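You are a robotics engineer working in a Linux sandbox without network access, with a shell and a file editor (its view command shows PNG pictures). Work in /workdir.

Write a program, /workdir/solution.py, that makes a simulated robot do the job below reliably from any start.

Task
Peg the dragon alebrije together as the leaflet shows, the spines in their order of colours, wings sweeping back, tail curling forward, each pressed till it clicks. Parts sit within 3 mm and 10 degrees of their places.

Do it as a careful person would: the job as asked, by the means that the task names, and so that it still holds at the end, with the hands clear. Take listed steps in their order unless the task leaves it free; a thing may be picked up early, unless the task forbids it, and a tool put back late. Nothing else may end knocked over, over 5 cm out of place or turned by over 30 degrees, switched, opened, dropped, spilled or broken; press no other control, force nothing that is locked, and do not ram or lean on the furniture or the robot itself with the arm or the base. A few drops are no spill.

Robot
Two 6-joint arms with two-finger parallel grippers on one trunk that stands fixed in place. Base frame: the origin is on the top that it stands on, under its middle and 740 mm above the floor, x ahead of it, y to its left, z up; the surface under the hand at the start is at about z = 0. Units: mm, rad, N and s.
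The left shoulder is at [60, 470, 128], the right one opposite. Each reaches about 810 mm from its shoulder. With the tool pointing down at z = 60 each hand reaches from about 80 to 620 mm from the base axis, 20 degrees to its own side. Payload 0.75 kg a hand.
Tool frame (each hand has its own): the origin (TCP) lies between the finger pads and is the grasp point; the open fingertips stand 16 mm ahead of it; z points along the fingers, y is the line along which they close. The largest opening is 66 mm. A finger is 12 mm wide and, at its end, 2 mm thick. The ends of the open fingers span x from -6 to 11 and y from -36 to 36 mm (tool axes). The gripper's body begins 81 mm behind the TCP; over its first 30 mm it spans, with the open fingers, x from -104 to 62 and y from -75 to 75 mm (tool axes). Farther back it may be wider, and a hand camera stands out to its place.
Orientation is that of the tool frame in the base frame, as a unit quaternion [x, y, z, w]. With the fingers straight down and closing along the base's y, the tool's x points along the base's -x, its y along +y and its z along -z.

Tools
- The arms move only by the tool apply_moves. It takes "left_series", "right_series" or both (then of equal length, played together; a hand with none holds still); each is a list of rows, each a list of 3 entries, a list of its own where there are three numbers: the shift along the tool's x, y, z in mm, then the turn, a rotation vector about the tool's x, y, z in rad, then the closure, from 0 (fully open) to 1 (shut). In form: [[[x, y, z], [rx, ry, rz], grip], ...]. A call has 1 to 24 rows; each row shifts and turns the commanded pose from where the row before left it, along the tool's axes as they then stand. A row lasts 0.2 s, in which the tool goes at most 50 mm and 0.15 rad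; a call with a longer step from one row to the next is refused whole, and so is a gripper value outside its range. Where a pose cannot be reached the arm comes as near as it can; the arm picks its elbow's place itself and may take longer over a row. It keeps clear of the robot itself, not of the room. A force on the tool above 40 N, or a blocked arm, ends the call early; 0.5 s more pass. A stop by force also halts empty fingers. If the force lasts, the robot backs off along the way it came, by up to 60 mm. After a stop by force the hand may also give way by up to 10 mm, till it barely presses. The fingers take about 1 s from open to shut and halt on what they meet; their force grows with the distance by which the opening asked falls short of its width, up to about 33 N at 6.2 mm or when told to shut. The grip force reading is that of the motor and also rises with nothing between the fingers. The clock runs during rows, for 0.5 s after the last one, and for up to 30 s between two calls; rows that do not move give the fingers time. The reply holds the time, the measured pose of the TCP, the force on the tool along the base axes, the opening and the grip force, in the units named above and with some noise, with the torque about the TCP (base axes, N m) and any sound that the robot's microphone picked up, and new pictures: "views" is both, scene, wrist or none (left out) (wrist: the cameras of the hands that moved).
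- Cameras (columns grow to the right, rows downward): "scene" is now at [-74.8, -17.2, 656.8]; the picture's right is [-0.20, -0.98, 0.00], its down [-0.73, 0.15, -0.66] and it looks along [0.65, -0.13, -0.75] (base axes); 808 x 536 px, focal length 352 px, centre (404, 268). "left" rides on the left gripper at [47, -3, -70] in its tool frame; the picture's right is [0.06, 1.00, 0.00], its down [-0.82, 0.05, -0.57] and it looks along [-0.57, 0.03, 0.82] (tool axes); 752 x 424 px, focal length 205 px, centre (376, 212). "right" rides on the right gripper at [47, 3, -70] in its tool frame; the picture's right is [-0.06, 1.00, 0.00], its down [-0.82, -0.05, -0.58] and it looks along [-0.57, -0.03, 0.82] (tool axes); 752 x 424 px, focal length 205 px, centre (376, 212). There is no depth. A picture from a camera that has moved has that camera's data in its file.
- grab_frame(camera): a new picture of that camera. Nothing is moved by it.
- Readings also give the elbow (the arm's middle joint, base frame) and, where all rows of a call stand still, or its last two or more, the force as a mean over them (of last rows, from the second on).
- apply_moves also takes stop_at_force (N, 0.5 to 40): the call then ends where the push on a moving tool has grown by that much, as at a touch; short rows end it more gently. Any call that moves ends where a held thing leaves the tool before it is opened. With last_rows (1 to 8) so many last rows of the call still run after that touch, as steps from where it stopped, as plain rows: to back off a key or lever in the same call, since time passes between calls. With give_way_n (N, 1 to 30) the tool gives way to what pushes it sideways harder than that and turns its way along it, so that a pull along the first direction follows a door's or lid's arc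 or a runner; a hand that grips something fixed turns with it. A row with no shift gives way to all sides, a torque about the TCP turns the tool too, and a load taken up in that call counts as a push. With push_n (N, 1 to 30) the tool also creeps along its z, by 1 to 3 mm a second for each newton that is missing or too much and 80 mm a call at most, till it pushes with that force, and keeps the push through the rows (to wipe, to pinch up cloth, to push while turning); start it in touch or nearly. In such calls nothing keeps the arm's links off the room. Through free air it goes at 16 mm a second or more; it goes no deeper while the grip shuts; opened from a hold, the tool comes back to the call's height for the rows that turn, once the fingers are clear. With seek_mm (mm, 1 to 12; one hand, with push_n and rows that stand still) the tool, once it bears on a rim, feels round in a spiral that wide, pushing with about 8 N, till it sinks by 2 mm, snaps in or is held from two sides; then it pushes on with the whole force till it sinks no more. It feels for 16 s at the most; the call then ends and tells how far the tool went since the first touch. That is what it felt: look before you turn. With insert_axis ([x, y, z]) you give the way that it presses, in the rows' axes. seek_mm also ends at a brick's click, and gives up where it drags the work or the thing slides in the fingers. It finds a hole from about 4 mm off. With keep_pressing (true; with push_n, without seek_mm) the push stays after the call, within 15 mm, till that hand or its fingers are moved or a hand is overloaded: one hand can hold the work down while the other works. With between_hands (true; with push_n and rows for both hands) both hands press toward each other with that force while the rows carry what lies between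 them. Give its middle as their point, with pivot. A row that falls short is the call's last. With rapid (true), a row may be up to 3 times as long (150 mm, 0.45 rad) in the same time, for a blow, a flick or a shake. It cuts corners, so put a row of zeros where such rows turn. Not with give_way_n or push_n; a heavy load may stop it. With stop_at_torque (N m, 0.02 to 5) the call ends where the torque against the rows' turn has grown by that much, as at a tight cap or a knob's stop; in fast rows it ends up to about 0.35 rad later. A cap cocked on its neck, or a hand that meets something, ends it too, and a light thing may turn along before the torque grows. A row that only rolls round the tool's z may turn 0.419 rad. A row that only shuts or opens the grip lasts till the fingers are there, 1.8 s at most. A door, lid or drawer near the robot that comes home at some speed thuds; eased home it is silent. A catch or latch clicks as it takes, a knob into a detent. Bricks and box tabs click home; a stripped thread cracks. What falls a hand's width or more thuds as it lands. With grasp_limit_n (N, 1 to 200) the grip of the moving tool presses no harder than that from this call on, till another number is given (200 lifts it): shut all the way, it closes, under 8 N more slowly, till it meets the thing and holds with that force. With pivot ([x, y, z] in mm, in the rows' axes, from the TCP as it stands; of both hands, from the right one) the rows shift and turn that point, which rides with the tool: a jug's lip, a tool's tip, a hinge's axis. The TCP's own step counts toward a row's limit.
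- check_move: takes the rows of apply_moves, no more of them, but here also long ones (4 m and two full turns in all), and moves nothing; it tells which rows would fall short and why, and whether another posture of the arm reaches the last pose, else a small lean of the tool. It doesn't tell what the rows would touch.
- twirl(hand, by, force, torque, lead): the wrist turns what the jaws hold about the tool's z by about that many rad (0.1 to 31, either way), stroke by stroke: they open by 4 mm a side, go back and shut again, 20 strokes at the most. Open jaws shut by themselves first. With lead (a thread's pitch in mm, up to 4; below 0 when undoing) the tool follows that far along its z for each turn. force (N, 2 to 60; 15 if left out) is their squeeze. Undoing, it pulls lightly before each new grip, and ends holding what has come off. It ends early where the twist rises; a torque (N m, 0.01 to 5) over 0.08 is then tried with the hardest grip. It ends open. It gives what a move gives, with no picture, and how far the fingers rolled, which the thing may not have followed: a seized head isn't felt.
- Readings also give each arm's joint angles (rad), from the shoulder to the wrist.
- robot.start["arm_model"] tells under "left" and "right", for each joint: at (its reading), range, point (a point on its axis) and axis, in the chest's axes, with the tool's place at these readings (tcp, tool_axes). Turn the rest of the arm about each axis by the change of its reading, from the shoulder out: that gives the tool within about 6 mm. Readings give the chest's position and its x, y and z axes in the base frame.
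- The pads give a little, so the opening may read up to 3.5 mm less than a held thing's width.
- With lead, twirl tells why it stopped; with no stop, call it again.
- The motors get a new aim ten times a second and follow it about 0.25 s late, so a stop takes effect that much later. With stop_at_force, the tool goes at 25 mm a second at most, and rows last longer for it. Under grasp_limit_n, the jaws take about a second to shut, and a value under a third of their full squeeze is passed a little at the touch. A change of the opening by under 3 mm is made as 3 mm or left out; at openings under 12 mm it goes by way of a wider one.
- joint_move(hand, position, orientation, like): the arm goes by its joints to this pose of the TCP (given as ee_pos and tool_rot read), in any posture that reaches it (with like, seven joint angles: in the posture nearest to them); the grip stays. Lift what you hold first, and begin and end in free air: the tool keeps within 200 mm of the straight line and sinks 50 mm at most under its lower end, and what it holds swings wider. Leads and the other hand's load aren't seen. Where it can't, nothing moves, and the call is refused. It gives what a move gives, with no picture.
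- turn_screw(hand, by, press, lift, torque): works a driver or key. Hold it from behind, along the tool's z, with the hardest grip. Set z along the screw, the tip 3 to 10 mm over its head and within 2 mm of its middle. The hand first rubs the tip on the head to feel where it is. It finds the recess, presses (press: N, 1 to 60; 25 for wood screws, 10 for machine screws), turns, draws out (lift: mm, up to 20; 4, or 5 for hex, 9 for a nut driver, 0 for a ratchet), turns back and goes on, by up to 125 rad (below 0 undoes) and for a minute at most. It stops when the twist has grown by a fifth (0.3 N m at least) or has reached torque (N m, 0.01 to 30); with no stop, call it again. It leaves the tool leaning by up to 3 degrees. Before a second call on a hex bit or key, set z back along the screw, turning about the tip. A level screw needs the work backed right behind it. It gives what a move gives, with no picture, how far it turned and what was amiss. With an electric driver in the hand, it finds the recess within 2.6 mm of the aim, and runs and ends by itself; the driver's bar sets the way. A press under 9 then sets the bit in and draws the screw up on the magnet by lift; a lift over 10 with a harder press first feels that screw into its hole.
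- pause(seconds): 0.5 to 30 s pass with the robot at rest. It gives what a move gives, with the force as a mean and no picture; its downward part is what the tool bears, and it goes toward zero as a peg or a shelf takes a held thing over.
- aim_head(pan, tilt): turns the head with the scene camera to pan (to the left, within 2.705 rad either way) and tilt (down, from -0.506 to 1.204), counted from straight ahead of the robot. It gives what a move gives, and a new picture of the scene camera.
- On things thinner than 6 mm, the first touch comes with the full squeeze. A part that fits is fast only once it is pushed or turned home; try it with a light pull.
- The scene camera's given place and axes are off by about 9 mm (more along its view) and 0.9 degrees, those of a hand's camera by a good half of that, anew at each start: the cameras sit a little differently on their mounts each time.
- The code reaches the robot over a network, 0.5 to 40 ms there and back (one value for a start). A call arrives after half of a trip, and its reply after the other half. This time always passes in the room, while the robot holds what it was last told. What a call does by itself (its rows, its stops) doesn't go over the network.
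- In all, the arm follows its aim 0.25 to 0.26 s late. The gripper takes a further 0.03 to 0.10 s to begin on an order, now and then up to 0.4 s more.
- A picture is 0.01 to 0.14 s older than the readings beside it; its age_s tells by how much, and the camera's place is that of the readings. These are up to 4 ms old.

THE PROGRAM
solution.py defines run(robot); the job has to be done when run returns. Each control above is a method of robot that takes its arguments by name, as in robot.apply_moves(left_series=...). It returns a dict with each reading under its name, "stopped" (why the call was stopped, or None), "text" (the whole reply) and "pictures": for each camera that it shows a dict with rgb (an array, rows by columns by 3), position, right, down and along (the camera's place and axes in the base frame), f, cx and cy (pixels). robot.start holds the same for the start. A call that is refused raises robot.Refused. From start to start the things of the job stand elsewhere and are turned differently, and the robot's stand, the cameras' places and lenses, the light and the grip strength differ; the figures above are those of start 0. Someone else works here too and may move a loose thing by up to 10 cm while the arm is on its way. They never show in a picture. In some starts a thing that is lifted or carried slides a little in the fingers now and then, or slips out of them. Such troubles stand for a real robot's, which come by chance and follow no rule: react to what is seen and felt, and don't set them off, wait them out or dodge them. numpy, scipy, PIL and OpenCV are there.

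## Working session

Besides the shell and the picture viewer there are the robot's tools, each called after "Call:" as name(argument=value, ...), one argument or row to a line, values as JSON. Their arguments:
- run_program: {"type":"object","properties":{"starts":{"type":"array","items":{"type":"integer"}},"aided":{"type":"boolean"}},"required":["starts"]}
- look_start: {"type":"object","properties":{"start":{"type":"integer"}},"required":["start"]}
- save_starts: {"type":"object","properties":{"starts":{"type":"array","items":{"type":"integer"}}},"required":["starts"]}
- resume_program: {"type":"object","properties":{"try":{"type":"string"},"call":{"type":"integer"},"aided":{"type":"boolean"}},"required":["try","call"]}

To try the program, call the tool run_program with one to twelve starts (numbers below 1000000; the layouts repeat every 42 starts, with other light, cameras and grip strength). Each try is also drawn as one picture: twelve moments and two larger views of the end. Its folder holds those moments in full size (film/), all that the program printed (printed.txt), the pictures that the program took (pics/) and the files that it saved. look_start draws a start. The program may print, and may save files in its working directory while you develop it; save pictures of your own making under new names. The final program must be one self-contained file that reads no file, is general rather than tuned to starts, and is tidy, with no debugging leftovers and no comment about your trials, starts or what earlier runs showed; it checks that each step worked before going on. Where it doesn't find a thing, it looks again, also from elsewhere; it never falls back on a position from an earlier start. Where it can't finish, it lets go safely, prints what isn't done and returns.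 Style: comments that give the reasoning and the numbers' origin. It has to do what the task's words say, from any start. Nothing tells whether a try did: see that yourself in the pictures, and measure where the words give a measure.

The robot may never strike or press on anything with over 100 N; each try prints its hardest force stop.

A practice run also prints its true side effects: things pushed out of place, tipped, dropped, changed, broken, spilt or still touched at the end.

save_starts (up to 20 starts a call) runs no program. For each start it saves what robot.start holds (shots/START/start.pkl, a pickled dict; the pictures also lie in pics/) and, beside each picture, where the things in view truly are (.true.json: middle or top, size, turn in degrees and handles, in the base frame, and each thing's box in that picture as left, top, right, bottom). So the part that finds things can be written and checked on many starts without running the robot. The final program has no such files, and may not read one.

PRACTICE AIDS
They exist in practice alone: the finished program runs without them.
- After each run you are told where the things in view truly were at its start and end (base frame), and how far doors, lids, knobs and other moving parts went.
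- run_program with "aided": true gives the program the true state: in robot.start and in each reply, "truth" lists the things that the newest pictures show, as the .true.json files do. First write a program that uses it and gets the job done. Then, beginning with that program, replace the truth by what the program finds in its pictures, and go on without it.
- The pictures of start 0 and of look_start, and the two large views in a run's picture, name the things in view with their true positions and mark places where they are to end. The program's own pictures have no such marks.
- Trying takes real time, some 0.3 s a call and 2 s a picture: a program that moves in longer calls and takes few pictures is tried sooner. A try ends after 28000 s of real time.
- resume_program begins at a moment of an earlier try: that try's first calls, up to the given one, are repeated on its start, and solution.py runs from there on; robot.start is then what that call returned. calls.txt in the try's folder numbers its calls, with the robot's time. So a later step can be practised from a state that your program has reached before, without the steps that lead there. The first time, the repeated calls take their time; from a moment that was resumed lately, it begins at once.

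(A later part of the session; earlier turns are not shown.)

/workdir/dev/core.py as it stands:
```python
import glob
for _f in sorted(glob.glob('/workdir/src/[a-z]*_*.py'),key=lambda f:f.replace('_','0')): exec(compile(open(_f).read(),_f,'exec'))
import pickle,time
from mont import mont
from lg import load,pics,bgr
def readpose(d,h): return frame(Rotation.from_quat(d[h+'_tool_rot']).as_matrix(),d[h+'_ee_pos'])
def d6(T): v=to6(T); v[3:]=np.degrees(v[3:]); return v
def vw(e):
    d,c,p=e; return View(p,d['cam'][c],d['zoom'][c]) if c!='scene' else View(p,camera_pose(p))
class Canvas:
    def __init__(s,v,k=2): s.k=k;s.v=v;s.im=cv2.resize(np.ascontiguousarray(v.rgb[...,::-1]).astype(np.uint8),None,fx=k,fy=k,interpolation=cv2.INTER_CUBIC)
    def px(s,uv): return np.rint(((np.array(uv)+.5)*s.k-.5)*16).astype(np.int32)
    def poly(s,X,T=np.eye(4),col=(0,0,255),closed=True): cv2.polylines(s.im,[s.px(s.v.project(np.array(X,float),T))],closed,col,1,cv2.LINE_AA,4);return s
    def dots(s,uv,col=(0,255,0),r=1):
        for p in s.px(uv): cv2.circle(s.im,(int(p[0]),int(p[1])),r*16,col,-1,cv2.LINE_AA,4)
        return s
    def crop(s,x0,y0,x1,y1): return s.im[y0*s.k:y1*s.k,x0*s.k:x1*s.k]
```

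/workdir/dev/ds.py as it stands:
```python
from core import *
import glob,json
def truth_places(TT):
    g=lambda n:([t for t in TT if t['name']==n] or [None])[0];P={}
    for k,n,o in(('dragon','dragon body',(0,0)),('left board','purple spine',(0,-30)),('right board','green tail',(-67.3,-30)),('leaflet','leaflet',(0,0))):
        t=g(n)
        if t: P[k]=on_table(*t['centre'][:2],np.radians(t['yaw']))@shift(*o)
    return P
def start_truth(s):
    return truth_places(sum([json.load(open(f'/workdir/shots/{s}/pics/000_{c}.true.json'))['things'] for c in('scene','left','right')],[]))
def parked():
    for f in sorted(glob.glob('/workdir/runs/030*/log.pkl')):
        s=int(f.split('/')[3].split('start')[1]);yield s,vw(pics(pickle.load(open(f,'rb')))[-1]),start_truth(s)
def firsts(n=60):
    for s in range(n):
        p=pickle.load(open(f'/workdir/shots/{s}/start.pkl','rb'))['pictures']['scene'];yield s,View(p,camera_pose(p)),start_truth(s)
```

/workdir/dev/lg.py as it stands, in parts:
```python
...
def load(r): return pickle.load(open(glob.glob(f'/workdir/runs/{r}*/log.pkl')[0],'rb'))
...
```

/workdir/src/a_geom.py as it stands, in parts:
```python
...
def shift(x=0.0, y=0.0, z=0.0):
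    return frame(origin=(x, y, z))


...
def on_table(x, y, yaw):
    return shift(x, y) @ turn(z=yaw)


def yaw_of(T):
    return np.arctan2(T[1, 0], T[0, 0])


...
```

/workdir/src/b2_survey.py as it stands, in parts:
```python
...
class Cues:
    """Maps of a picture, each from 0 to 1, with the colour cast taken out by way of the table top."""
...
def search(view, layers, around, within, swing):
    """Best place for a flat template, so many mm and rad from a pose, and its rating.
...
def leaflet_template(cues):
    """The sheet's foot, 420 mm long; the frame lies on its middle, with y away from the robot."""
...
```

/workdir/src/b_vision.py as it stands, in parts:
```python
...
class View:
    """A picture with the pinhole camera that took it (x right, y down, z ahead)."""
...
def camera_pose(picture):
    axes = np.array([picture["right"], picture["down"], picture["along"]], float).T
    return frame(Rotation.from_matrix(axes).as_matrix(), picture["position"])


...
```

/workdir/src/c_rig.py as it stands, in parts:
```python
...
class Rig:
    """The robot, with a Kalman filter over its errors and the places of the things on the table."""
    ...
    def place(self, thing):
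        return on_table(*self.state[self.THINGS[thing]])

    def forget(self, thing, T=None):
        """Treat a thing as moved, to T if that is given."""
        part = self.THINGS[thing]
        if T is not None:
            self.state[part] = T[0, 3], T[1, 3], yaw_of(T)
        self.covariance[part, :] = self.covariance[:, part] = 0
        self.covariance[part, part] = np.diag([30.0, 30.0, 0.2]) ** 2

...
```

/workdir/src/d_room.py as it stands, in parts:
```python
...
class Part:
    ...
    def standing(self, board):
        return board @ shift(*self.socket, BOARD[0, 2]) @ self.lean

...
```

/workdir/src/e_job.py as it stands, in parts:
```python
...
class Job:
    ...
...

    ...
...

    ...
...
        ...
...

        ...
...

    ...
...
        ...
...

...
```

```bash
# From side views of the hand, in its frame: x from and to, half width in y (beyond the opening, for the first two), z.
HAND = np.array([[-14, 14, 13, -5, 18], [-33, 33, 25, -70, -5], [-26, 26, 78, -100, -68], [24, 76, 24, -110, -58],
                 [-118, -25, 36, -135, -86], [-42, 42, 42, -235, -95]], float)


def clearance(arm, T, balls, opening=30.0):
    """Least distance (mm) from the hand at a pose, and from its arm, to the balls."""
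    width = HAND[:, 2] + opening / 2 * (np.arange(len(HAND)) < 2)
    low, high = np.c_[HAND[:, 0], -width, HAND[:, 3]], np.c_[HAND[:, 1], width, HAND[:, 4]]
    p = carry(inv(T), balls[:, :3])[:, None]
    distance = np.linalg.norm(p - np.clip(p, low, high), axis=2).min(1)
    joints = arm.links(T)
    for a, b in zip(joints, joints[1:]):
        share = np.clip((balls[:, :3] - a) @ (b - a) / ((b - a) @ (b - a)), 0, 1)
        distance = np.minimum(distance, np.linalg.norm(balls[:, :3] - a - share[:, None] * (b - a), axis=1) - 40)
    return (distance - balls[:, 3]).min()


def arm_balls(arm, T):
    shoulder, elbow, wrist = arm.links(T)
    hand = np.r_[string_of_balls((0, 0, -35), (0, 0, -200), 48), string_of_balls((0, -55, -85), (0, 55, -85), 28),
                 string_of_balls((50, 0, -85), (-85, 0, -110), 36)]
    return np.r_[placed(T, hand), string_of_balls(shoulder, elbow, 45), string_of_balls(elbow, wrist, 42)]


# Where the body is narrow enough for the fingers: the rump and the snout, with the camera on the outer side.
RUMP, SNOUT = shift(138, 0, 62) @ turn(z=np.pi) @ DOWN, shift(-146, 0, 96) @ DOWN


def plan_slide(start, low, tall, holds, wanted, good):
    """Cheapest way to slide the dragon to a good place, as a list of ((arm, grasp), poses); None if there is none.

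    The body has to keep off the low balls, the hand off the tall ones. wanted(x, y, yaw) gives a
    rough extra cost of ending at many places at once; good(pose) is the exact, slow test.
    """
    step, count = 15.0, 48
    x, y, yaw = np.meshgrid(start[0, 3] + step * np.arange(-16, 17), start[1, 3] + step * np.arange(-22, 23),
                            yaw_of(start) + 2 * np.pi / count * np.arange(count), indexing="ij")
    origin = (16, 22, 0)
    floor = lattice(range(-200, 800, 5), range(-700, 700, 5))

    def spot(p):
        return x + p[0] * np.cos(yaw) - p[1] * np.sin(yaw), y + p[0] * np.sin(yaw) + p[1] * np.cos(yaw)

    def distance_map(balls):
        room = np.full(len(floor), np.inf)
        for ball in balls:
            room = np.minimum(room, np.hypot(*(floor - ball[:2]).T) - ball[3])
        return lambda u, v: ndimage.map_coordinates(room.reshape(280, 200), [v / 5 + 140, u / 5 + 40], order=1)

    to_low, to_tall = distance_map(low), distance_map(tall)
    # The table's front edge lies just behind the pole.
    room = np.min([np.minimum(to_low(*spot(ball)), spot(ball)[0] + 10) - ball[3] for ball in DRAGON], axis=0)
    toll = np.where(room > min(10, room[origin] - 3), 1 + np.maximum(30 - room, 0) / 6, np.inf)
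    tolls = []
    for arm, grasp in holds:
        u, v = spot(grasp[:2, 3])
        out = np.hypot(u - arm.shoulder[0], v - arm.shoulder[1])
        roll = wrap(np.arctan2(v - arm.shoulder[1], u - arm.shoulder[0]) - yaw - yaw_of(grasp @ DOWN))
        free = (out > 200) & (out < 535) & (np.abs(roll) < 2.85) & (to_tall(u, v) > 88) & (to_low(u, v) > 45)
        tolls.append(np.where(free, toll, np.inf))
    tolls = np.array(tolls)
    # Costs are in mm of sliding: a step of yaw swings the ends by 20 mm, and a new grip counts as 200.
    moves = [np.array(move) - 1 for move in np.ndindex(3, 3, 3) if move != (1, 1, 1)]
    lengths = [np.linalg.norm(move * [step, step, 20]) for move in moves]
    cost = np.full(tolls.shape, np.inf)
    cost[(slice(None),) + origin] = np.where(np.isfinite(tolls[(slice(None),) + origin]), 0, np.inf)
    for _ in range(80):
        before = cost.copy()
        for move, length in zip(moves, lengths):
            np.minimum(cost, np.roll(cost, move, axis=(1, 2, 3)) + length * tolls, out=cost)
        cost[:, [0, -1]] = cost[:, :, [0, -1]] = np.inf  # only the yaw wraps round
        cost = np.minimum(cost, np.where(np.isfinite(tolls), cost.min(0) + 200, np.inf))
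        if np.array_equal(cost, before):
            break
    total = cost.min(0) + wanted(x, y, yaw) + 10 * (toll - 1)
    for flat in np.argsort(total, axis=None)[:min(1500, np.isfinite(total).sum())]:
        cell = np.unravel_index(flat, x.shape)
        if good(on_table(x[cell], y[cell], yaw[cell])):
            break
    else:
        return None
    hold, legs = np.argmin(cost[(slice(None),) + cell]), []
    while cost[hold][cell] > 0:
        if not legs or legs[0][0] is not holds[hold]:
            legs.insert(0, (holds[hold], []))
        near = [tuple((cell - move) % x.shape) for move in moves]
        ways = [cost[hold][c] + length * tolls[hold][cell] for c, length in zip(near, lengths)]
        if min(ways) > cost[hold][cell] + 1e-6:
            hold = np.argmin(cost[(slice(None),) + cell])
        else:
            legs[0][1].insert(0, on_table(x[cell], y[cell], yaw[cell]))
            cell = near[np.argmin(ways)]
    return [leg for leg in legs if leg[1]]


E
cat > src/e_job.py <<'E'
# ---------------------------------------------------------------------------
# The job
# ---------------------------------------------------------------------------

CRUISE = 255.0  # at this height of the TCP, a carried peg passes 20 mm over the finished dragon


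def aim(point, yaw, pitch, distance):
    """Tool pose that shows a point in the free part of the hand's picture, above the fingers."""
    T = turn(z=yaw) @ DOWN @ turn(y=pitch)
    return shift(*(point - carry(T, np.array([47, 0, -70]) + distance * np.array([-np.sin(0.31), 0, np.cos(0.31)])))) @ T


class Job:
    def __init__(self, robot):
        self.rig, self.parts = Rig(robot), leaflet_steps()
        self.left, self.right = self.rig.arms
        self.paint, self.leaflet = None, None
        self.bias = np.zeros(2)  # how far the head camera misplaces things
        self.holding = False  # whether the left hand holds the rump down

    # ----- where things are -----

    def arm_for(self, part):
        return self.left if part.board == "left board" else self.right

    def on_board(self, board):
        return [p for p in self.parts if p.board == board and p.state == "board"]

    def dragon_balls(self, D, parts=None):
        parts = [p for p in self.parts if p.state in ("slot", "home")] if parts is None else parts
        return np.concatenate([placed(D, DRAGON)] + [placed(p.seated(D), p.balls) for p in parts])

    def board_balls(self, board):
        B = self.rig.place(board)
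        return np.concatenate([placed(B, BOARD_BALLS)] + [placed(p.standing(B), p.balls) for p in self.on_board(board)])

    def tall_balls(self):
        return POLE if self.leaflet is None else np.r_[POLE, placed(self.leaflet, LEAFLET)]

    def all_balls(self, arm):
        other = self.right if arm is self.left else self.left
        return np.r_[self.tall_balls(), self.dragon_balls(self.rig.place("dragon")), self.board_balls("left board"),
                     self.board_balls("right board"), arm_balls(other, other.tool())]

    def rough_place(self, view, cues, thing, around, within, swing):
        if thing == "dragon":
            rating, T = search(view, dragon_template(cues), around, within, swing)
        else:
            spots = [(*p.socket, 36) for p in self.on_board(thing)]
            spots += [(p.socket[0] + 30, p.socket[1], 80) for p in self.on_board(thing) if p.top[1] > 80]
            rating, T = search(view, board_template(cues, np.array(spots).reshape(-1, 3)), around, within, swing)
        dbg('rough', thing, round(rating, 2), T[:2, 3], np.degrees(yaw_of(T)))
        return T if rating > 0.45 else None

    def survey(self):
        """Find everything with the head camera, the arms out of its way."""
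        missing, found = {"dragon": 0, "left board": 340, "right board": -340}, {}
        for pan, tilt in ((0, 1.0), (0.5, 0.85), (-0.5, 0.85)):
            picture = self.rig.call("aim_head", pan=pan, tilt=tilt)["pictures"]["scene"]
            view = View(picture, shift(*-self.bias) @ camera_pose(picture))
            cues = Cues(view)
            if pan == 0:
                rating, T = search(view, leaflet_template(cues), on_table(450, 0, -np.pi / 2), 280, 1.0)
                self.leaflet = T if rating > 0.25 else self.leaflet
            for thing, y in list(missing.items()):
                # At first a thing may be turned any way; later it has at most been pushed aside.
                around, within, swing = ((on_table(300, y, 0), 300, np.pi) if self.paint is None
                                         else (self.rig.place(thing), 200, 1.2))
                T = self.rough_place(view, cues, thing, around, within, swing)
                if T is not None:
                    found[thing] = T
                    del missing[thing]
            if not missing:
                return found
        if self.paint is None:
            raise Trouble("not found: " + ", ".join(missing))
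        return found

    def observe(self, arm, thing, picture=None):
        """Measure a thing's place in a hand picture. Returns its pose as seen, or None."""
        picture = arm.look() if picture is None else picture
        view, T, spread = arm.view(picture), self.rig.place(thing), self.rig.spread(arm, thing)
        unsure = np.hypot(*spread[:2]) > 25
        if thing != "dragon":
            found = fit_board(view, T, spread, 34 if unsure else 18)
        elif self.paint is not None:
            found = self.paint.fit(view, T, spread, 28 if unsure else 12)
        else:
            found = fit_slots(view, T, spread)
            if found is None and unsure:  # from afar, head and rump look much alike
                found = fit_slots(view, T @ turn(z=np.pi), spread)
                if found is not None:
                    self.rig.forget(thing, T @ turn(z=np.pi))
        if found is None:
            dbg('NOT SEEN', thing)
            return None
        seen = inv(view.pose) @ found[0]
        flat = self.rig.update(arm, thing, seen, found[1])
        dbg(arm.name, thing, 'innov', d6(inv(T) @ found[0]), flat, '->', self.rig.state[self.rig.THINGS[thing]] * [1, 1, 57.3])
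        return arm.camera() @ seen if flat else None

    # ----- getting about -----

    def travel(self, arm, goal, look=False):
        """Up, across and down to a pose, round the leaflet, the pole and the other arm."""
        def raised(T):
            top = arm.towards(T, CRUISE - T[2, 3])
            inward = np.r_[arm.shoulder[:2] - T[:2, 3], 0] / np.linalg.norm(arm.shoulder[:2] - T[:2, 3])
            high = [shift(*(d * inward + [0, 0, max(CRUISE - T[2, 3], 0)])) @ T for d in range(0, 100, 5)]
            return [top, next((T for T in high if arm.slack(T) > 0), top)]

        balls, goal = self.all_balls(arm), arm.reading_for(goal)
        up, down = raised(arm.command), raised(goal)[::-1]
        a, b = arm.joints(up[1]), arm.joints(down[0])
        best = -np.inf, None
        # Ways by one or two corners, each drawn in toward the shoulder.
        for corners in [()] + [((share, radius),) for radius in (400, 330, 260) for share in (0.5, 0.8, 0.2)] + [
                ((0, radius), (1, radius)) for radius in (400, 330, 260)]:
            via = []
            for share, radius in corners:
                q = a + share * (b - a)
                via.append(frame(arm.forward(q)[:3, :3], [*(arm.shoulder[:2] + radius * np.array([np.cos(q[0]), np.sin(q[0])])), CRUISE]))
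            poses = arm.path(up[1], via + down[:1], 40, 0.25) + down[:1]
            room = min(min(clearance(arm, T, balls, arm.opening), 400 * (arm.slack(T) + 0.1)) for T in poses)
            if room > best[0] + 3:
                best = room, via
            if room > 30:
                break
        dbg('  travel', arm.name, goal[:3, 3], 'room', round(best[0]), len(best[1]))
        reply = arm.play(arm.rows(up + best[1] + down + [goal]) + arm.still(1), look=look)
        return reply["pictures"][arm.name] if look else None

    def park(self, arm):
        goal = shift(290, arm.shoulder[1], 300) @ DOWN
        if np.linalg.norm(arm.read[:3, 3] - goal[:3, 3]) > 40:
            self.travel(arm, goal)

    def look_at(self, arm, point, yaw, pitch, distance):
        """A picture of a point from the free pose that comes nearest to the one asked for."""
        balls = self.all_balls(arm)
        changes = [(0.26 * i, 0.15 * j, 30 * k) for i in range(-11, 13) for j in range(-6, 3) for k in range(3)]
        for turned, tilted, farther in sorted(changes, key=lambda c: 0.4 * abs(c[0]) + abs(c[1]) + c[2] / 150):
            T = aim(point, yaw + turned, pitch + tilted, distance + farther)
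            if arm.slack(T) > 0.08 and np.hypot(*(T[:2, 3] - arm.shoulder[:2])) > 150 and clearance(arm, T, balls, 66) > 30:
                return self.travel(arm, T, look=True)
        raise Trouble(f"the {arm.name} hand has no place to look from")

    def across(self, arm, T):
        """The hand's yaw that lays a thing's length across the picture, with the camera on the near side."""
        out = np.arctan2(*(T[:2, 3] - arm.shoulder[:2])[::-1])
        return min((yaw_of(T) + side * np.pi / 2 for side in (-1, 1)), key=lambda yaw: abs(wrap(yaw - out)))

    # ----- getting to know the robot and the things -----

    def prepare(self):
        for arm in self.rig.arms:
            arm.move(shift(290, arm.shoulder[1], 300) @ DOWN)
        rough = self.survey()
        for thing, T in rough.items():
            self.rig.forget(thing, T)
        paint = Paint()
        for arm in sorted(self.rig.arms, key=lambda arm: np.linalg.norm(arm.shoulder - rough["dragon"][:3, 3])):
            board, shots = arm.name + " board", []
            # Views from differing sides and slants tell the joints' offsets from the camera's.
            for x, turned, pitch in ((-40, 0, 0.15), (30, 0, 0.15), (-10, -0.5 * arm.side, -0.35)):
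                D = self.rig.place("dragon")
                picture = self.look_at(arm, carry(D, [x, 0, 100]), self.across(arm, D) + turned, pitch, 175)
                shots.append((picture, arm.opening))
                seen = self.observe(arm, "dragon", picture)
                if seen is not None:
                    paint.learn(arm.view(picture), seen)
            for turned, pitch, opening in ((0, 0, 66), (np.pi / 2, 0, 40), (0, -0.4, 66)):
                B = self.rig.place(board)
                arm.open_to(opening)
                picture = self.look_at(arm, carry(B, [0, 0, 18]), yaw_of(B) + turned, pitch, 210)
                shots.append((picture, arm.opening))
                self.observe(arm, board, picture)
            fingers = find_fingers([(View(picture, arm.mount, arm.zoom), opening) for picture, opening in shots])
            if fingers is None:
                raise Trouble(f"the {arm.name} fingers were not found in their camera's pictures")
            arm.fingers = inv(arm.mount) @ fingers
            dbg('fingers', d6(fingers), 'cal', np.degrees(self.rig.state[arm.errors][:6]))
            self.park(arm)
        self.paint = paint
        self.bias = np.median([T[:2, 3] - self.rig.place(thing)[:2, 3] for thing, T in rough.items()], axis=0)
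        if self.leaflet is not None:
            self.leaflet = shift(*-self.bias) @ self.leaflet

    # ----- the dragon's place -----

    def needs_hold(self, part):
        """The head overhangs the front legs: a push of 10 N there tips the dragon."""
        return SLOTS[part.slot, 0] < -60

    def best_grasp(self, part, D):
        """The grasp with the most room at the board and at the dragon, and that room in mm."""
        arm, tall = self.arm_for(part), self.tall_balls()
        if self.needs_hold(part):
            tall = np.r_[tall, arm_balls(self.left, D @ RUMP)]
        earlier = self.dragon_balls(D, self.parts[:self.parts.index(part)])
        options = []
        for grasp in part.grasps if part.held is None else [inv(part.held)]:
            put = part.seated(D) @ grasp
            room = min(clearance(arm, put, tall), 150 * arm.slack(shift(z=65) @ put), 200 * (3.05 - abs(arm.joints(put)[5])))
            if self.needs_hold(part):
                room = min(room, 150 * self.left.slack(shift(z=90) @ D @ RUMP), clearance(self.left, D @ RUMP, self.tall_balls(), 66))
            if part.held is None:
                take = part.standing(self.rig.place(part.board)) @ grasp
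                fixed = min(clearance(arm, take, self.tall_balls()), 150 * arm.slack(take))
                room = min(room, clearance(arm, take, np.r_[earlier, tall[len(self.tall_balls()):]]), np.inf if fixed > 0 else fixed)
                options.append((min(room, fixed, 25) - 1e-3 * len(options), room, grasp))
            else:
                options.append((room, room, grasp))
        return max(options, key=lambda option: option[0])[1:]

    def plan_room(self, part, margin):
        """A slide to a place that suits this part and the others of its stage, if possible the next stage too."""
        stages = [[p for p in self.parts[k:m] if p.state in ("board", "hand")] for k, m in ((0, 7), (7, 11), (11, 14))]
        now = next(k for k, stage in enumerate(stages) if part in stage)
        stages = [stage for stage in stages[now:] if stage]

        def excess(stage, x, y, yaw):
            spots = [(self.arm_for(p), SLOTS[p.slot]) for p in stage] + [(self.left, RUMP[:3, 3])] * self.needs_hold(stage[0])
            return np.max([np.hypot(x + u * np.cos(yaw) - v * np.sin(yaw) - arm.shoulder[0],
                                    y + u * np.sin(yaw) + v * np.cos(yaw) - arm.shoulder[1]) - 560 + 0.35 * z
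                           for arm, (u, v, z) in spots], axis=0)

        def wanted(x, y, yaw):
            own = excess(stages[0], x, y, yaw)
            cost = np.where(own < 10, 4 * np.maximum(own + 40, 0), np.inf)  # a bent arm is stiffer
            return cost + sum(np.clip(12 * (excess(stage, x, y, yaw) + 15), 0, 350) for stage in stages[1:2])

        def good(D):
            return all(self.best_grasp(p, D)[0] > margin for p in stages[0][::-1])

        free = [arm for arm in self.rig.arms if not any(p.state == "hand" and self.arm_for(p) is arm for p in self.parts)]
        grasps = [RUMP] * (self.parts[11].state in ("board", "hand")) + [SNOUT] * (self.parts[7].state in ("board", "hand"))
        plates = np.array([[*arm.shoulder[:2], 0, 125] for arm in self.rig.arms])
        tall = self.tall_balls()
        low = np.r_[tall[tall[:, 2] < 190], plates, self.board_balls("left board"), self.board_balls("right board")]
        holds = [(arm, grasp) for arm in free for grasp in grasps]
        return holds and plan_slide(self.rig.place("dragon"), low, tall[tall[:, 2] > 110], holds, wanted, good)

    def grip_dragon(self, arm, grasp):
        arm.open_to(66)
        picture = self.travel(arm, shift(z=85) @ self.rig.place("dragon") @ grasp, look=True)
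        self.confirm(arm, "dragon", picture)
        target = self.rig.place("dragon") @ grasp
        arm.move(shift(z=60) @ target, shift(z=20) @ target, stride=20)
        arm.hover(target, np.zeros(3), 2.5)
        arm.open_to(0)
        self.rig.touch("dragon")
        dbg('dragon grip', arm.opening, arm.force)
        if not 30 < arm.opening < 60:
            arm.open_to(66)
            raise Trouble("the dragon is not between the fingers")

    def let_go(self, arm):
        arm.open_to(66)
        self.rig.touch("dragon")
        self.holding = False
        return arm.rise(100, look=True)["pictures"][arm.name]

    def slide(self, arm, grasp, poses):
        self.park(self.right if arm is self.left else self.left)
        self.grip_dragon(arm, grasp)
        hold, lag = inv(self.rig.place("dragon")) @ arm.tool(), inv(arm.read) @ arm.command
        try:
            arm.play(arm.rows([arm.reading_for(D @ hold) @ lag for D in poses], 8, 0.05) + arm.still(2))
            dbg('slid', d6(inv(poses[-1] @ hold) @ arm.tool()), arm.force, arm.opening)
        finally:
            D = arm.tool() @ inv(hold)
            picture = self.let_go(arm)
            self.rig.forget("dragon", D)
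        self.confirm(arm, "dragon", picture)

    def make_room(self, part):
        for _ in range(4):
            stage = [p for p in self.parts if p.state in ("board", "hand") and self.arm_for(p) is self.arm_for(part)
                     and self.needs_hold(p) == self.needs_hold(part)]
            room = min(self.best_grasp(p, self.rig.place("dragon"))[0] for p in stage)
            dbg('room', part.name, round(room))
            if room > 8:
                return
            if self.holding:
                self.let_go(self.left)
            legs = self.plan_room(part, 22) or self.plan_room(part, 12)
            if not legs:
                break
            for (arm, grasp), poses in legs:
                dbg('SLIDE', arm.name, grasp[0, 3], len(poses), poses[-1][:2, 3], np.degrees(yaw_of(poses[-1])))
                self.slide(arm, grasp, poses)
        if self.best_grasp(part, self.rig.place("dragon"))[0] < 0:
            raise Trouble(f"there is no room to work on the {part.name}")

    def confirm(self, arm, thing, picture=None):
        """Like observe, but a thing that is not where it was is looked for."""
        if self.observe(arm, thing, picture) is not None:
            return
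        T = self.rig.place(thing)
        for turned in (0, 0.8):
            picture = self.look_at(arm, carry(T, [0, 0, 100 if thing == "dragon" else 18]), self.across(arm, T) + turned, 0, 220)
            if self.observe(arm, thing, picture) is not None:
                raise Trouble(f"the {thing} needed a second look")
        raise Trouble(f"the {thing} is not where it was")

    # ----- one part -----

    def pick(self, part):
        arm, grasp = self.arm_for(part), self.best_grasp(part, self.rig.place("dragon"))[1]

        def target(height):
            return shift(z=height) @ part.standing(self.rig.place(part.board)) @ grasp

        arm.open_to(part.opening)
        clear = max(p.top[1] for p in self.on_board(part.board)) + 45 - grasp[2, 3]
        self.confirm(arm, part.board, self.travel(arm, target(max(clear, 85)), look=True))
        arm.move(target(clear), target(40), stride=20)
        self.observe(arm, part.board)
        arm.hover(target(0), np.zeros(3), 0.9)
        picture = arm.open_to(0, look=True)["pictures"][arm.name]
        self.rig.touch(part.board)
        self.observe(arm, part.board, picture)
        off = to6(inv(target(0)) @ arm.tool())
        dbg('closed', arm.opening, arm.force, d6(inv(target(0)) @ arm.tool()))
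        if abs(arm.opening - part.thickness + 1) > 3:
            arm.open_to(part.opening)
            raise Trouble(f"the {part.name} is not between the fingers")
        # The pads centre the part and lay it flat; along them it stays as it stood.
        part.held = inv(grasp @ from6(off * [1, 0, 1, 0, 1, 0]))
        part.state = "hand"
        picture = arm.rise(80, look=True)["pictures"][arm.name]
        self.rig.touch(part.board)
        self.observe(arm, part.board, picture)

    def insert(self, part):
        """Set the peg into its slot, feeling round a little where it meets the rim."""
        arm, tip = self.arm_for(part), carry(part.held, [0, 0, -PEG])

        def target(x, y, height):
            return part.seated(self.rig.place("dragon")) @ shift(x, y, height + PEG) @ inv(part.held)

        def where():
            return carry(inv(part.seated(self.rig.place("dragon"))) @ arm.tool(), tip)

        self.confirm(arm, "dragon", self.travel(arm, target(0, 0, 55), look=True))
        arm.move(target(0, 0, 24), stride=20)
        for x, y in ((0, 0), (0, 0), (1.8, 0), (-1.8, 0), (0, 1.6), (0, -1.6)):
            self.observe(arm, "dragon")
            arm.hover(target(x, y, 3), tip, 0.55)
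            log = [where()]
            arm.jump(shift(z=-5.5 - where()[2]) @ arm.command)
            log += [where(), arm.force]
            if where()[2] < -2.5:
                arm.jump(shift(z=-3) @ arm.command)
                log += [where(), arm.force]
            dbg('PECK', part.name, (x, y), *log)
            self.rig.touch("dragon")
            if where()[2] < -5:
                return
            arm.rise(25)
        raise Trouble(f"the {part.name} did not find its slot")

    def push(self, arm, forces, depth):
        """Press harder and harder until a click; then take the load off again."""
        clicks, command, start = self.rig.clicks, arm.command, arm.tool()[2, 3]
        for force in forces:
            arm.play(arm.still(6), push_n=force)
            dbg('  press', force, round(start - arm.tool()[2, 3], 1), arm.force, arm.opening)
            if self.rig.clicks > clicks or start - arm.tool()[2, 3] > depth:
                break
        arm.jump(shift(z=arm.tool()[2, 3] - start - 2) @ command)
        self.rig.touch("dragon")
        return self.rig.clicks > clicks

    def press_in_grip(self, part):
        arm = self.arm_for(part)
        left = (arm.tool() @ part.held)[2, 3] - SLOTS[part.slot, 2] - SEAT
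        clicked = self.push(arm, (8, 13, 18, 24, 30), left + 4)
        arm.open_to(part.thickness + 9)
        part.state, part.held = "home" if clicked else "slot", None
        arm.rise(part.top[1] + 30)

    def press_on_top(self, part):
        """Where the part slips in the grip before it clicks, the shut fingertips press on its top."""
        arm, grasp = self.arm_for(part), self.best_grasp(part, self.rig.place("dragon"))[1]

        def target(height):
            return part.seated(self.rig.place("dragon")) @ shift(part.top[0], 0, part.top[1] + 18 + height) @ frame(
                (turn(z=yaw_of(grasp @ DOWN)) @ DOWN)[:3, :3]) @ shift(-2.5)

        if np.linalg.norm(arm.tool()[:2, 3] - target(0)[:2, 3]) > 25:
            self.travel(arm, target(30))
        arm.move(target(30))
        arm.open_to(30)
        self.confirm(arm, "dragon")
        arm.open_to(0)
        arm.hover(target(8), np.array([2.5, 0, 18]), 0.7)
        if self.push(arm, (8, 14, 20, 25, 30), 16):
            part.state = "home"
        arm.rise(30)

    def hold_down(self, wanted):
        if wanted and not self.holding:
            self.park(self.right)
            self.grip_dragon(self.left, RUMP)
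            command = self.left.command
            self.left.play(self.left.still(6), push_n=10, keep_pressing=True)
            dbg('hold', self.left.force, d6(inv(self.rig.place("dragon") @ RUMP) @ self.left.tool()))
            self.holding = True
        elif self.holding and not wanted:
            self.left.jump(self.left.command)
            self.let_go(self.left)

    def mount(self, part):
        arm = self.arm_for(part)
        if part.state != "slot":
            self.make_room(part)
        self.hold_down(self.needs_hold(part))
        if not self.holding:
            self.park(self.right if arm is self.left else self.left)
        if part.state == "board":
            self.pick(part)
        if part.state == "hand":
            self.insert(part)
            self.press_in_grip(part)
        if part.state == "slot":
            self.press_on_top(part)
        if part.state != "home":
            raise Trouble(f"the {part.name} has not clicked")

    def recover(self):
        """Get clear, and see whether anything has been moved."""
        self.hold_down(False)
        for arm in self.rig.arms:
            arm.command = arm.read
            self.park(arm)
        for thing, T in self.survey().items():
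            change = to6(inv(self.rig.place(thing)) @ T)
            dbg('survey', thing, d6(inv(self.rig.place(thing)) @ T))
            if np.linalg.norm(change[:2]) > 16 or abs(change[5]) > 0.13:
                self.rig.forget(thing, T)

    def work(self):
        self.prepare()
        for part in self.parts:
            for _ in range(4):
                dbg('=====', part.name, part.state)
                try:
                    self.mount(part)
                    break
                except Trouble as trouble:
                    print(f"{part.name}: {trouble}")
                    dbg('TROUBLE', trouble)
                    self.recover()
            else:
                break
        self.hold_down(False)
        for arm in self.rig.arms:
            self.park(arm)
        print("not done:", [p.name for p in self.parts if p.state != "home"])


def run(robot):
    Job(robot).work()
E
cat > dev/mk.sh <<'E'
#!/bin/bash
# mk.sh [exp.py] : debug build
cd /workdir; cat src/a_geom.py src/b_vision.py src/b2_survey.py src/c_rig.py src/d_room.py src/e_job.py "$@" dev/dbg.py > solution.py; python3 -m py_compile solution.py
E
dev/mk.sh; wc -l solution.py
```

```text
1421 solution.py
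```

```bash
cd /workdir/dev; cat > pl1.py <<'E'
from ds import *
import ds,core,sys
core.dbg=lambda *a:None
class Fake:
    Refused=KeyError
    def __init__(s,k): s.start=pickle.load(open(f'/workdir/shots/{k}/start.pkl','rb'))
def setup(s):
    r=Fake(s);j=Job(r);P=start_truth(s)
    for k in Rig.THINGS: j.rig.forget(k,P[k])
    p=r.start['pictures']['scene'];v=View(p,camera_pose(p))
    j.leaflet=P['leaflet']@shift(0,-97) if 'leaflet' in P else search(v,leaflet_template(Cues(v)),on_table(450,0,-np.pi/2),280,1.0)[1]
    return j
def dry(j):
    fm=lambda D:f'({D[0,3]:.0f},{D[1,3]:.0f},{np.degrees(yaw_of(D)):.0f})'
    o=[fm(j.rig.place('dragon'))]
    def slide(arm,grasp,poses): j.rig.forget('dragon',poses[-1]);o.append(f"{arm.name[0]}{'R' if grasp is RUMP else 'S'}{len(poses)}{fm(poses[-1])}")
    j.slide=slide
    for i,p in enumerate(j.parts):
        if i in(0,7,11): o.append('|');rooms=[]
        try: j.make_room(p)
        except Trouble as t: o.append(f'FAIL{i}')
        g=j.best_grasp(p,j.rig.place('dragon'))
        fixed=clearance(j.arm_for(p),p.standing(j.rig.place(p.board))@g[1],j.tall_balls())
        if fixed<15: o.append(f'tight{i}:{fixed:.0f}')
        rooms.append(g[0]);p.state='home'
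        if i in(6,10,13): o.append(f'r{min(rooms):.0f}')
    return ' '.join(o)
if __name__=='__main__':
  for s in eval(sys.argv[1]):
    t0=time.time();print(s,dry(setup(s)),f'{time.time()-t0:.0f}s',flush=True)
E
(OMP_NUM_THREADS=1 timeout 550 python3 pl1.py 'range(0,42,2)' > ../tmp/a.txt 2>&1 &  OMP_NUM_THREADS=1 timeout 550 python3 pl1.py 'range(1,42,2)' > ../tmp/b.txt 2>&1; wait); cat ../tmp/a.txt ../tmp/b.txt | head -c 5000
```

```text
Traceback (most recent call last):
  File "/workdir/dev/pl1.py", line 30, in <module>
    t0=time.time();print(s,dry(setup(s)),f'{time.time()-t0:.0f}s',flush=True)
                           ~~~^^^^^^^^^^
  File "/workdir/dev/pl1.py", line 20, in dry
    try: j.make_room(p)
         ~~~~~~~~~~~^^^
  File "/workdir/src/e_job.py", line 288, in make_room
    legs = self.plan_room(part, 22) or self.plan_room(part, 12)
           ~~~~~~~~~~~~~~^^^^^^^^^^
  File "/workdir/src/e_job.py", line 243, in plan_room
    return holds and plan_slide(self.rig.place("dragon"), low, tall[tall[:, 2] > 110], holds, wanted, good)
                     ~~~~~~~~~~^^^^^^^^^^^^^^^^^^^^^^^^^^^^^^^^^^^^^^^^^^^^^^^^^^^^^^^^^^^^^^^^^^^^^^^^^^^^
  File "/workdir/src/d_room.py", line 149, in plan_slide
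    total = cost.min(0) + wanted(x, y, yaw) + 10 * (toll - 1)
                          ~~~~~~^^^^^^^^^^^
  File "/workdir/src/e_job.py", line 230, in wanted
    own = excess(stages[0], x, y, yaw)
  File "/workdir/src/e_job.py", line 224, in excess
    spots = [(self.arm_for(p), SLOTS[p.slot]) for p in stage] + [(self.left, RUMP[:3, 3])] * self.needs_hold(stage[0])
                                                                ~~~~~~~~~~~~~~~~~~~~~~~~~~~^~~~~~~~~~~~~~~~~~~~~~~~~~~
TypeError: can't multiply sequence by non-int of type 'numpy.bool'
Traceback (most recent call last):
  File "/workdir/dev/pl1.py", line 30, in <module>
    t0=time.time();print(s,dry(setup(s)),f'{time.time()-t0:.0f}s',flush=True)
                           ~~~^^^^^^^^^^
  File "/workdir/dev/pl1.py", line 20, in dry
    try: j.make_room(p)
         ~~~~~~~~~~~^^^
  File "/workdir/src/e_job.py", line 288, in make_room
    legs = self.plan_room(part, 22) or self.plan_room(part, 12)
           ~~~~~~~~~~~~~~^^^^^^^^^^
  File "/workdir/src/e_job.py", line 243, in plan_room
    return holds and plan_slide(self.rig.place("dragon"), low, tall[tall[:, 2] > 110], holds, wanted, good)
                     ~~~~~~~~~~^^^^^^^^^^^^^^^^^^^^^^^^^^^^^^^^^^^^^^^^^^^^^^^^^^^^^^^^^^^^^^^^^^^^^^^^^^^^
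  File "/workdir/src/d_room.py", line 149, in plan_slide
    total = cost.min(0) + wanted(x, y, yaw) + 10 * (toll - 1)
                          ~~~~~~^^^^^^^^^^^
  File "/workdir/src/e_job.py", line 230, in wanted
    own = excess(stages[0], x, y, yaw)
  File "/workdir/src/e_job.py", line 224, in excess
    spots = [(self.arm_for(p), SLOTS[p.slot]) for p in stage] + [(self.left, RUMP[:3, 3])] * self.needs_hold(stage[0])
                                                                ~~~~~~~~~~~~~~~~~~~~~~~~~~~^~~~~~~~~~~~~~~~~~~~~~~~~~~
TypeError: can't multiply sequence by non-int of type 'numpy.bool'
```

```bash
cd /workdir/dev; sed -i 's/return SLOTS\[part.slot, 0\] < -60/return bool(SLOTS[part.slot, 0] < -60)/' ../src/e_job.py
cat > pl.sh <<'E'
cd /workdir/dev;(OMP_NUM_THREADS=1 timeout 560 python3 pl1.py 'range(0,42,2)' > ../tmp/a.txt 2>&1 &  OMP_NUM_THREADS=1 timeout 560 python3 pl1.py 'range(1,42,2)' > ../tmp/b.txt 2>&1; wait); cat ../tmp/a.txt ../tmp/b.txt | head -c 5500
E
bash pl.sh
```

```text
0 (364,-81,84) | lR9(229,9,24) r33 | r32 | lR8(154,-111,39) r64 2s
2 (203,-167,176) | rS14(188,43,131) r37 | r34 | lR7(233,-62,146) r24 2s
4 (240,33,144) | r63 | lR7(270,-72,152) r23 | r13 1s
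6 (296,48,103) | r22 | r25 | lR7(251,-57,148) r29 1s
8 (276,-155,-14) | rS12(276,25,31) r30 | r34 | lR10(156,-110,38) r65 2s
10 (292,-106,74) | rS9(247,29,36) r30 | rS8(142,-91,51) r34 | r41 2s
12 (299,32,95) | r40 | r23 | lR8(299,-73,155) r24 1s
14 (305,-84,157) | lR6(215,-9,149) r31 | lR4(215,-69,127) r27 | r39 2s
16 (251,11,-160) | r41 | lR6(251,-64,155) r26 | lR1(251,-64,147) r26 2s
18 (259,49,155) | r78 | lR7(244,-56,155) r22 | lR1(244,-56,147) r29 2s
20 (252,-147,-18) | rS10(267,3,27) r25 | r12 | lR8(147,-117,50) r66 2s
22 (238,2,-116) | lS4(238,47,-146) r29 | rR12(253,-73,154) r26 | lR1(253,-73,146) r24 3s
24 (220,-120,123) | lR10(145,30,115) r26 | r34 | lR10(190,-120,108) r52 2s
26 (273,-23,-109) | lS18(243,22,26) r88 | r34 | lR9(153,-113,41) r61 2s
28 (280,-55,136) | lR6(190,35,128) r40 | r34 | lR7(235,-70,143) r29 2s
30 (252,-58,-87) | rR8(222,47,-147) r26 | lR19(207,-58,130) r22 | r27 2s
32 (324,-4,-117) | lS19(249,26,25) r80 | r34 | lR9(159,-109,40) r67 2s
34 (249,49,-129) | r49 | rR12(249,-71,156) r25 | lR1(249,-56,148) r24 2s
36 (239,-75,-4) | rS6(239,15,26) r24 | r34 | lR9(149,-120,49) r69 2s
38 (314,95,-161) | r41 | lR11(254,-70,154) r25 | lR1(254,-70,146) r27 2s
40 (232,41,147) | r72 | lR14(112,-94,64) r27 | FAIL13 r-7 5s
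1 (179,27,-81) | lS14(239,27,24) r70 | r34 | lR9(164,-108,39) r71 2s
3 (241,-11,-166) | r29 | lR5(256,-71,156) r31 | lR1(271,-71,149) r25 2s
5 (291,-23,79) | lR6(291,67,71) r44 | r34 | lR10(276,-83,139) r51 2s
7 (298,-7,69) | lR4(253,53,69) r47 | r34 | lR13(193,-142,69) r72 2s
9 (219,-46,51) | lR5(219,29,43) r23 | r11 | lR10(159,-121,43) r74 2s
11 (252,61,158) | r84 | lR10(267,-89,150) r24 | lR1(267,-89,143) r34 2s
13 (276,20,-145) | r39 | rR8(246,-70,155) r23 | lR1(261,-70,147) r26 2s
15 (174,-52,106) | lR5(144,23,113) r25 | r34 | lR7(219,-82,136) r26 2s
17 (304,37,-134) | r35 | rR10(274,-83,151) r26 | r13 1s
19 (272,45,23) | r36 | rS9(152,-90,46) r31 | r43 1s
21 (228,88,-131) | r34 | lR12(273,-47,154) r25 | r11 1s
23 (261,-41,36) | lR4(231,19,28) r43 | r34 | lR9(156,-116,43) r69 2s
25 (282,15,154) | r43 | lR4(267,-45,154) r23 | r20 1s
27 (280,-50,-102) | lS17(250,25,25) r46 | r23 | lR9(160,-110,40) r68 2s
29 (223,-2,128) | r33 | r34 | lR4(223,-62,143) r25 1s
31 (236,-104,50) | rS8(191,16,42) r30 | lR7(146,-89,50) r34 | r37 2s
33 (203,-15,66) | r46 | r23 | lR7(113,-120,66) r42 1s
35 (251,52,-47) | lS10(251,37,28) r28 | r30 | lR10(161,-113,43) r71 2s
37 (276,-98,-127) | rR11(216,-8,150) r43 | lR4(216,-68,128) r24 | r37 2s
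39 (241,-72,-158) | rR7(226,-12,149) r37 | lR4(256,-72,157) r31 | lR1(271,-72,149) r22 3s
41 (221,-112,-69) | rS13(221,-7,28) r31 | r25 | lR7(146,-112,43) r59 2s
```

```bash
cd /workdir; python3 - <<'E'
s=open('src/d_room.py').read()
s=s.replace('''    for flat in np.argsort(total, axis=None)[:min(1500, np.isfinite(total).sum())]:
        cell = np.unravel_index(flat, x.shape)
        if good(on_table(x[cell], y[cell], yaw[cell])):
            break
    else:
        return None
''','''    least, cell = np.inf, None
    for candidate in zip(*np.unravel_index(np.argsort(total, axis=None)[:1200], x.shape)):
        if total[candidate] >= least:
            break
        exact = total[candidate] + fault(on_table(x[candidate], y[candidate], yaw[candidate]))
        if exact < least:
            least, cell = exact, candidate
    if cell is None:
        return None
''').replace("wanted, good):","wanted, fault):").replace("good(pose) is the exact, slow test.","fault(pose) adds what only a slow test shows.")
s=s.replace('''        free = (out > 200) & (out < 535) & (np.abs(roll) < 2.85) & (to_tall(u, v) > 88) & (to_low(u, v) > 45)
''','''        aside = to_tall(u, v)
        free = (out > 200) & (out < 535) & (np.abs(roll) < 2.85) & (to_low(u, v) > 45)
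        free &= aside > np.clip(aside[origin] - 3, 60, 88)  # the hand reaches 78 mm to the side
''')
open('src/d_room.py','w').write(s)
s=open('src/e_job.py').read()
a=s.index('        def wanted(x, y, yaw):');b=s.index('        free = [arm for')
s=s[:a]+'''        def beyond(x, y, yaw):
            return len(stages) > 1 and excess(stages[1], x, y, yaw) > 0

        def wanted(x, y, yaw):
            own = excess(stages[0], x, y, yaw)
            return np.where(own < 10, 4 * np.maximum(own + 40, 0), np.inf) + 500 * beyond(x, y, yaw)  # a bent arm is stiffer

        def fault(D):
            if any(self.best_grasp(p, D)[0] < margin for p in stages[0][::-1]):
                return np.inf
            if len(stages) == 1 or beyond(D[0, 3], D[1, 3], yaw_of(D)):
                return 0
            return 500 * any(self.best_grasp(p, D)[0] < 0.8 * margin for p in stages[1][::-1])

'''+s[b:]
s=s.replace("wanted, good)","wanted, fault)")
open('src/e_job.py','w').write(s)
E
bash dev/pl.sh | awk '{printf "%s\n",$0}' | cut -c1-100 | grep -v "^$" | sort -n | head -c 3800; dev/mk.sh
```

```text
0 (364,-81,84) | lR9(229,9,24) r33 | r32 | lR8(154,-111,39) r64 2s
1 (179,27,-81) | lS14(254,42,24) r54 | r34 | lR10(164,-108,39) r71 2s
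2 (203,-167,176) | rS14(203,43,131) r31 | r34 | lR7(233,-62,146) r24 2s
3 (241,-11,-166) | r29 | lR6(286,-86,149) r24 | r30 1s
4 (240,33,144) | r63 | lR10(150,-102,84) r31 | r37 2s
5 (291,-23,79) | lR6(291,67,71) r44 | r34 | lR10(276,-83,139) r51 2s
6 (296,48,103) | r22 | r25 | lR7(251,-57,148) r29 1s
7 (298,-7,69) | lR4(253,53,69) r47 | r34 | lR13(193,-142,69) r72 2s
8 (276,-155,-14) | rS12(276,25,31) r30 | r34 | lR10(156,-110,38) r65 2s
9 (219,-46,51) | lR4(219,14,28) r45 | r33 | lR9(159,-121,43) r74 2s
10 (292,-106,74) | lR8(217,14,29) r31 | r20 | lR9(157,-121,44) r73 2s
11 (252,61,158) | r84 | lR11(282,-104,150) r26 | r19 2s
12 (299,32,95) | r40 | r23 | lR8(299,-73,155) r24 1s
13 (276,20,-145) | r39 | rR9(291,-85,155) r29 | r20 2s
14 (305,-84,157) | lR15(290,51,44) r32 | r34 | lR12(155,-114,44) r67 2s
15 (174,-52,106) | lR5(144,23,113) r25 | r34 | lR7(219,-82,136) r26 2s
16 (251,11,-160) | r41 | lR7(296,-94,147) r25 | r41 1s
17 (304,37,-134) | r35 | rR10(289,-83,151) r29 | r27 1s
18 (259,49,155) | r78 | lR9(304,-86,147) r23 | r37 1s
19 (272,45,23) | r36 | lR9(152,-90,46) r31 | r43 1s
20 (252,-147,-18) | rS11(282,18,34) r30 | r20 | lR10(162,-132,50) r78 2s
21 (228,88,-131) | r34 | lR11(273,-32,154) r22 | r19 1s
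22 (238,2,-116) | lS20(253,62,34) r38 | r23 | lR12(148,-118,49) r67 2s
23 (261,-41,36) | lR4(231,19,28) r43 | r34 | lR9(156,-116,43) r69 2s
24 (220,-120,123) | lR11(190,45,138) r22 | r25 | lR7(235,-60,146) r29 2s
25 (282,15,154) | r43 | lR4(267,-45,154) r23 | r20 1s
26 (273,-23,-109) | lS18(243,22,26) r88 | r34 | lR9(153,-113,41) r61 2s
27 (280,-50,-102) | lS17(250,25,25) r46 | r23 | lR9(160,-110,40) r68 2s
28 (280,-55,136) | lR6(190,35,136) r58 | r29 | lR7(235,-70,144) r29 2s
29 (223,-2,128) | r33 | r34 | lR4(223,-62,143) r25 1s
30 (252,-58,-87) | rR8(222,47,-147) r26 | lR19(207,-58,130) r22 | r27 2s
31 (236,-104,50) | rS8(221,16,35) r27 | r23 | lR9(146,-119,50) r66 2s
32 (324,-4,-117) | lS18(249,41,18) r74 | r34 | lR10(159,-109,40) r67 2s
33 (203,-15,66) | r46 | r23 | lR7(113,-120,66) r42 1s
34 (249,49,-129) | r49 | rR23(159,-86,43) r26 | r35 2s
35 (251,52,-47) | lS9(251,37,21) r40 | r20 | lR10(161,-113,43) r71 2s
36 (239,-75,-4) | rS6(239,15,26) r24 | r34 | lR9(149,-120,49) r69 2s
37 (276,-98,-127) | rR5(261,-23,-165) lR8(201,37,135) r45 | r28 | lR7(231,-68,143) r31 2s
38 (314,95,-161) | r41 | lR11(284,-70,154) r32 | r18 2s
39 (241,-72,-158) | rR2(256,-42,-173) lR7(196,48,134) r32 | r33 | lR8(226,-72,142) r25 2s
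40 (232,41,147) | r72 | lR5(157,41,124) r26 | FAIL11 FAIL13 r-31 5s
41 (221,-112,-69) | rS13(221,-7,28) r31 | r25 | lR7(146,-112,43) r59 2s
```

Call:
run_program(
  starts=[4],
  aided=true,
)

```text
start 4: the program ran to its end; ended at 587 s after 493 calls; force stops 0; side effects: dragon spine4 is still touched; picture: runs/031_start4/film.png
truly, at the start (base frame, mm): dragon body middle [240.0, 33.0, 62.0], turned 144.0 degrees; red spine middle [294.0, 367.0, 28.0], turned -119.0 degrees; orange spine middle [229.0, 374.0, 31.0], turned -119.0 degrees; yellow spine middle [245.0, 279.0, 34.0], turned -119.0 degrees; green spine middle [181.0, 286.0, 35.0], turned -119.0 degrees; blue spine middle [253.0, 418.0, 34.0], turned -119.0 degrees; purple spine middle [269.0, 323.0, 31.0], turned -119.0 degrees; pink spine middle [205.0, 330.0, 28.0], turned -119.0 degrees; white horn middle [246.0, -330.0, 34.0], turned -105.0 degrees; yellow ear middle [272.0, -233.0, 39.0], turned -105.0 degrees; orange wing middle [302.0, -275.0, 56.0], turned -105.0 degrees; white horn middle [233.0, -378.0, 34.0], turned -105.0 degrees; yellow ear middle [259.0, -282.0, 39.0], turned -105.0 degrees; orange wing middle [341.0, -285.0, 56.0], turned -105.0 degrees; green tail middle [298.0, -388.0, 63.0], turned -105.0 degrees; leaflet middle [543.0, 118.0, 133.0], turned -96.0 degrees
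truly, at the end (base frame, mm): dragon body middle [238.0, 36.0, 62.0], turned 143.0 degrees; red spine middle [268.0, 14.0, 96.0], turned 143.0 degrees; orange spine middle [248.0, 29.0, 101.0], turned 143.0 degrees; yellow spine middle [229.0, 43.0, 104.0], turned 143.0 degrees; green spine middle [210.0, 58.0, 105.0], turned 143.0 degrees; blue spine middle [290.0, 471.0, 289.0], turned 1.0 degrees; purple spine middle [272.0, 322.0, 31.0], turned -119.0 degrees; pink spine middle [207.0, 329.0, 28.0], turned -119.0 degrees; white horn middle [246.0, -330.0, 34.0], turned -105.0 degrees; yellow ear middle [272.0, -233.0, 39.0], turned -105.0 degrees; orange wing middle [302.0, -275.0, 56.0], turned -105.0 degrees; white horn middle [233.0, -378.0, 34.0], turned -105.0 degrees; yellow ear middle [259.0, -282.0, 39.0], turned -105.0 degrees; orange wing middle [341.0, -285.0, 56.0], turned -105.0 degrees; green tail middle [298.0, -388.0, 63.0], turned -105.0 degrees; spine drying board middle [246.0, 337.0, 9.0], turned -119.0 degrees
blue spine: the blue spine did not find its slot
blue spine: the blue spine did not find its slot
blue spine: the blue spine did not find its slot
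blue spine: the blue spine did not find its slot
not done: ['blue spine', 'purple spine', 'pink spine', 'horn', 'horn', 'ear', 'ear', 'tail', 'wing', 'wing']
```

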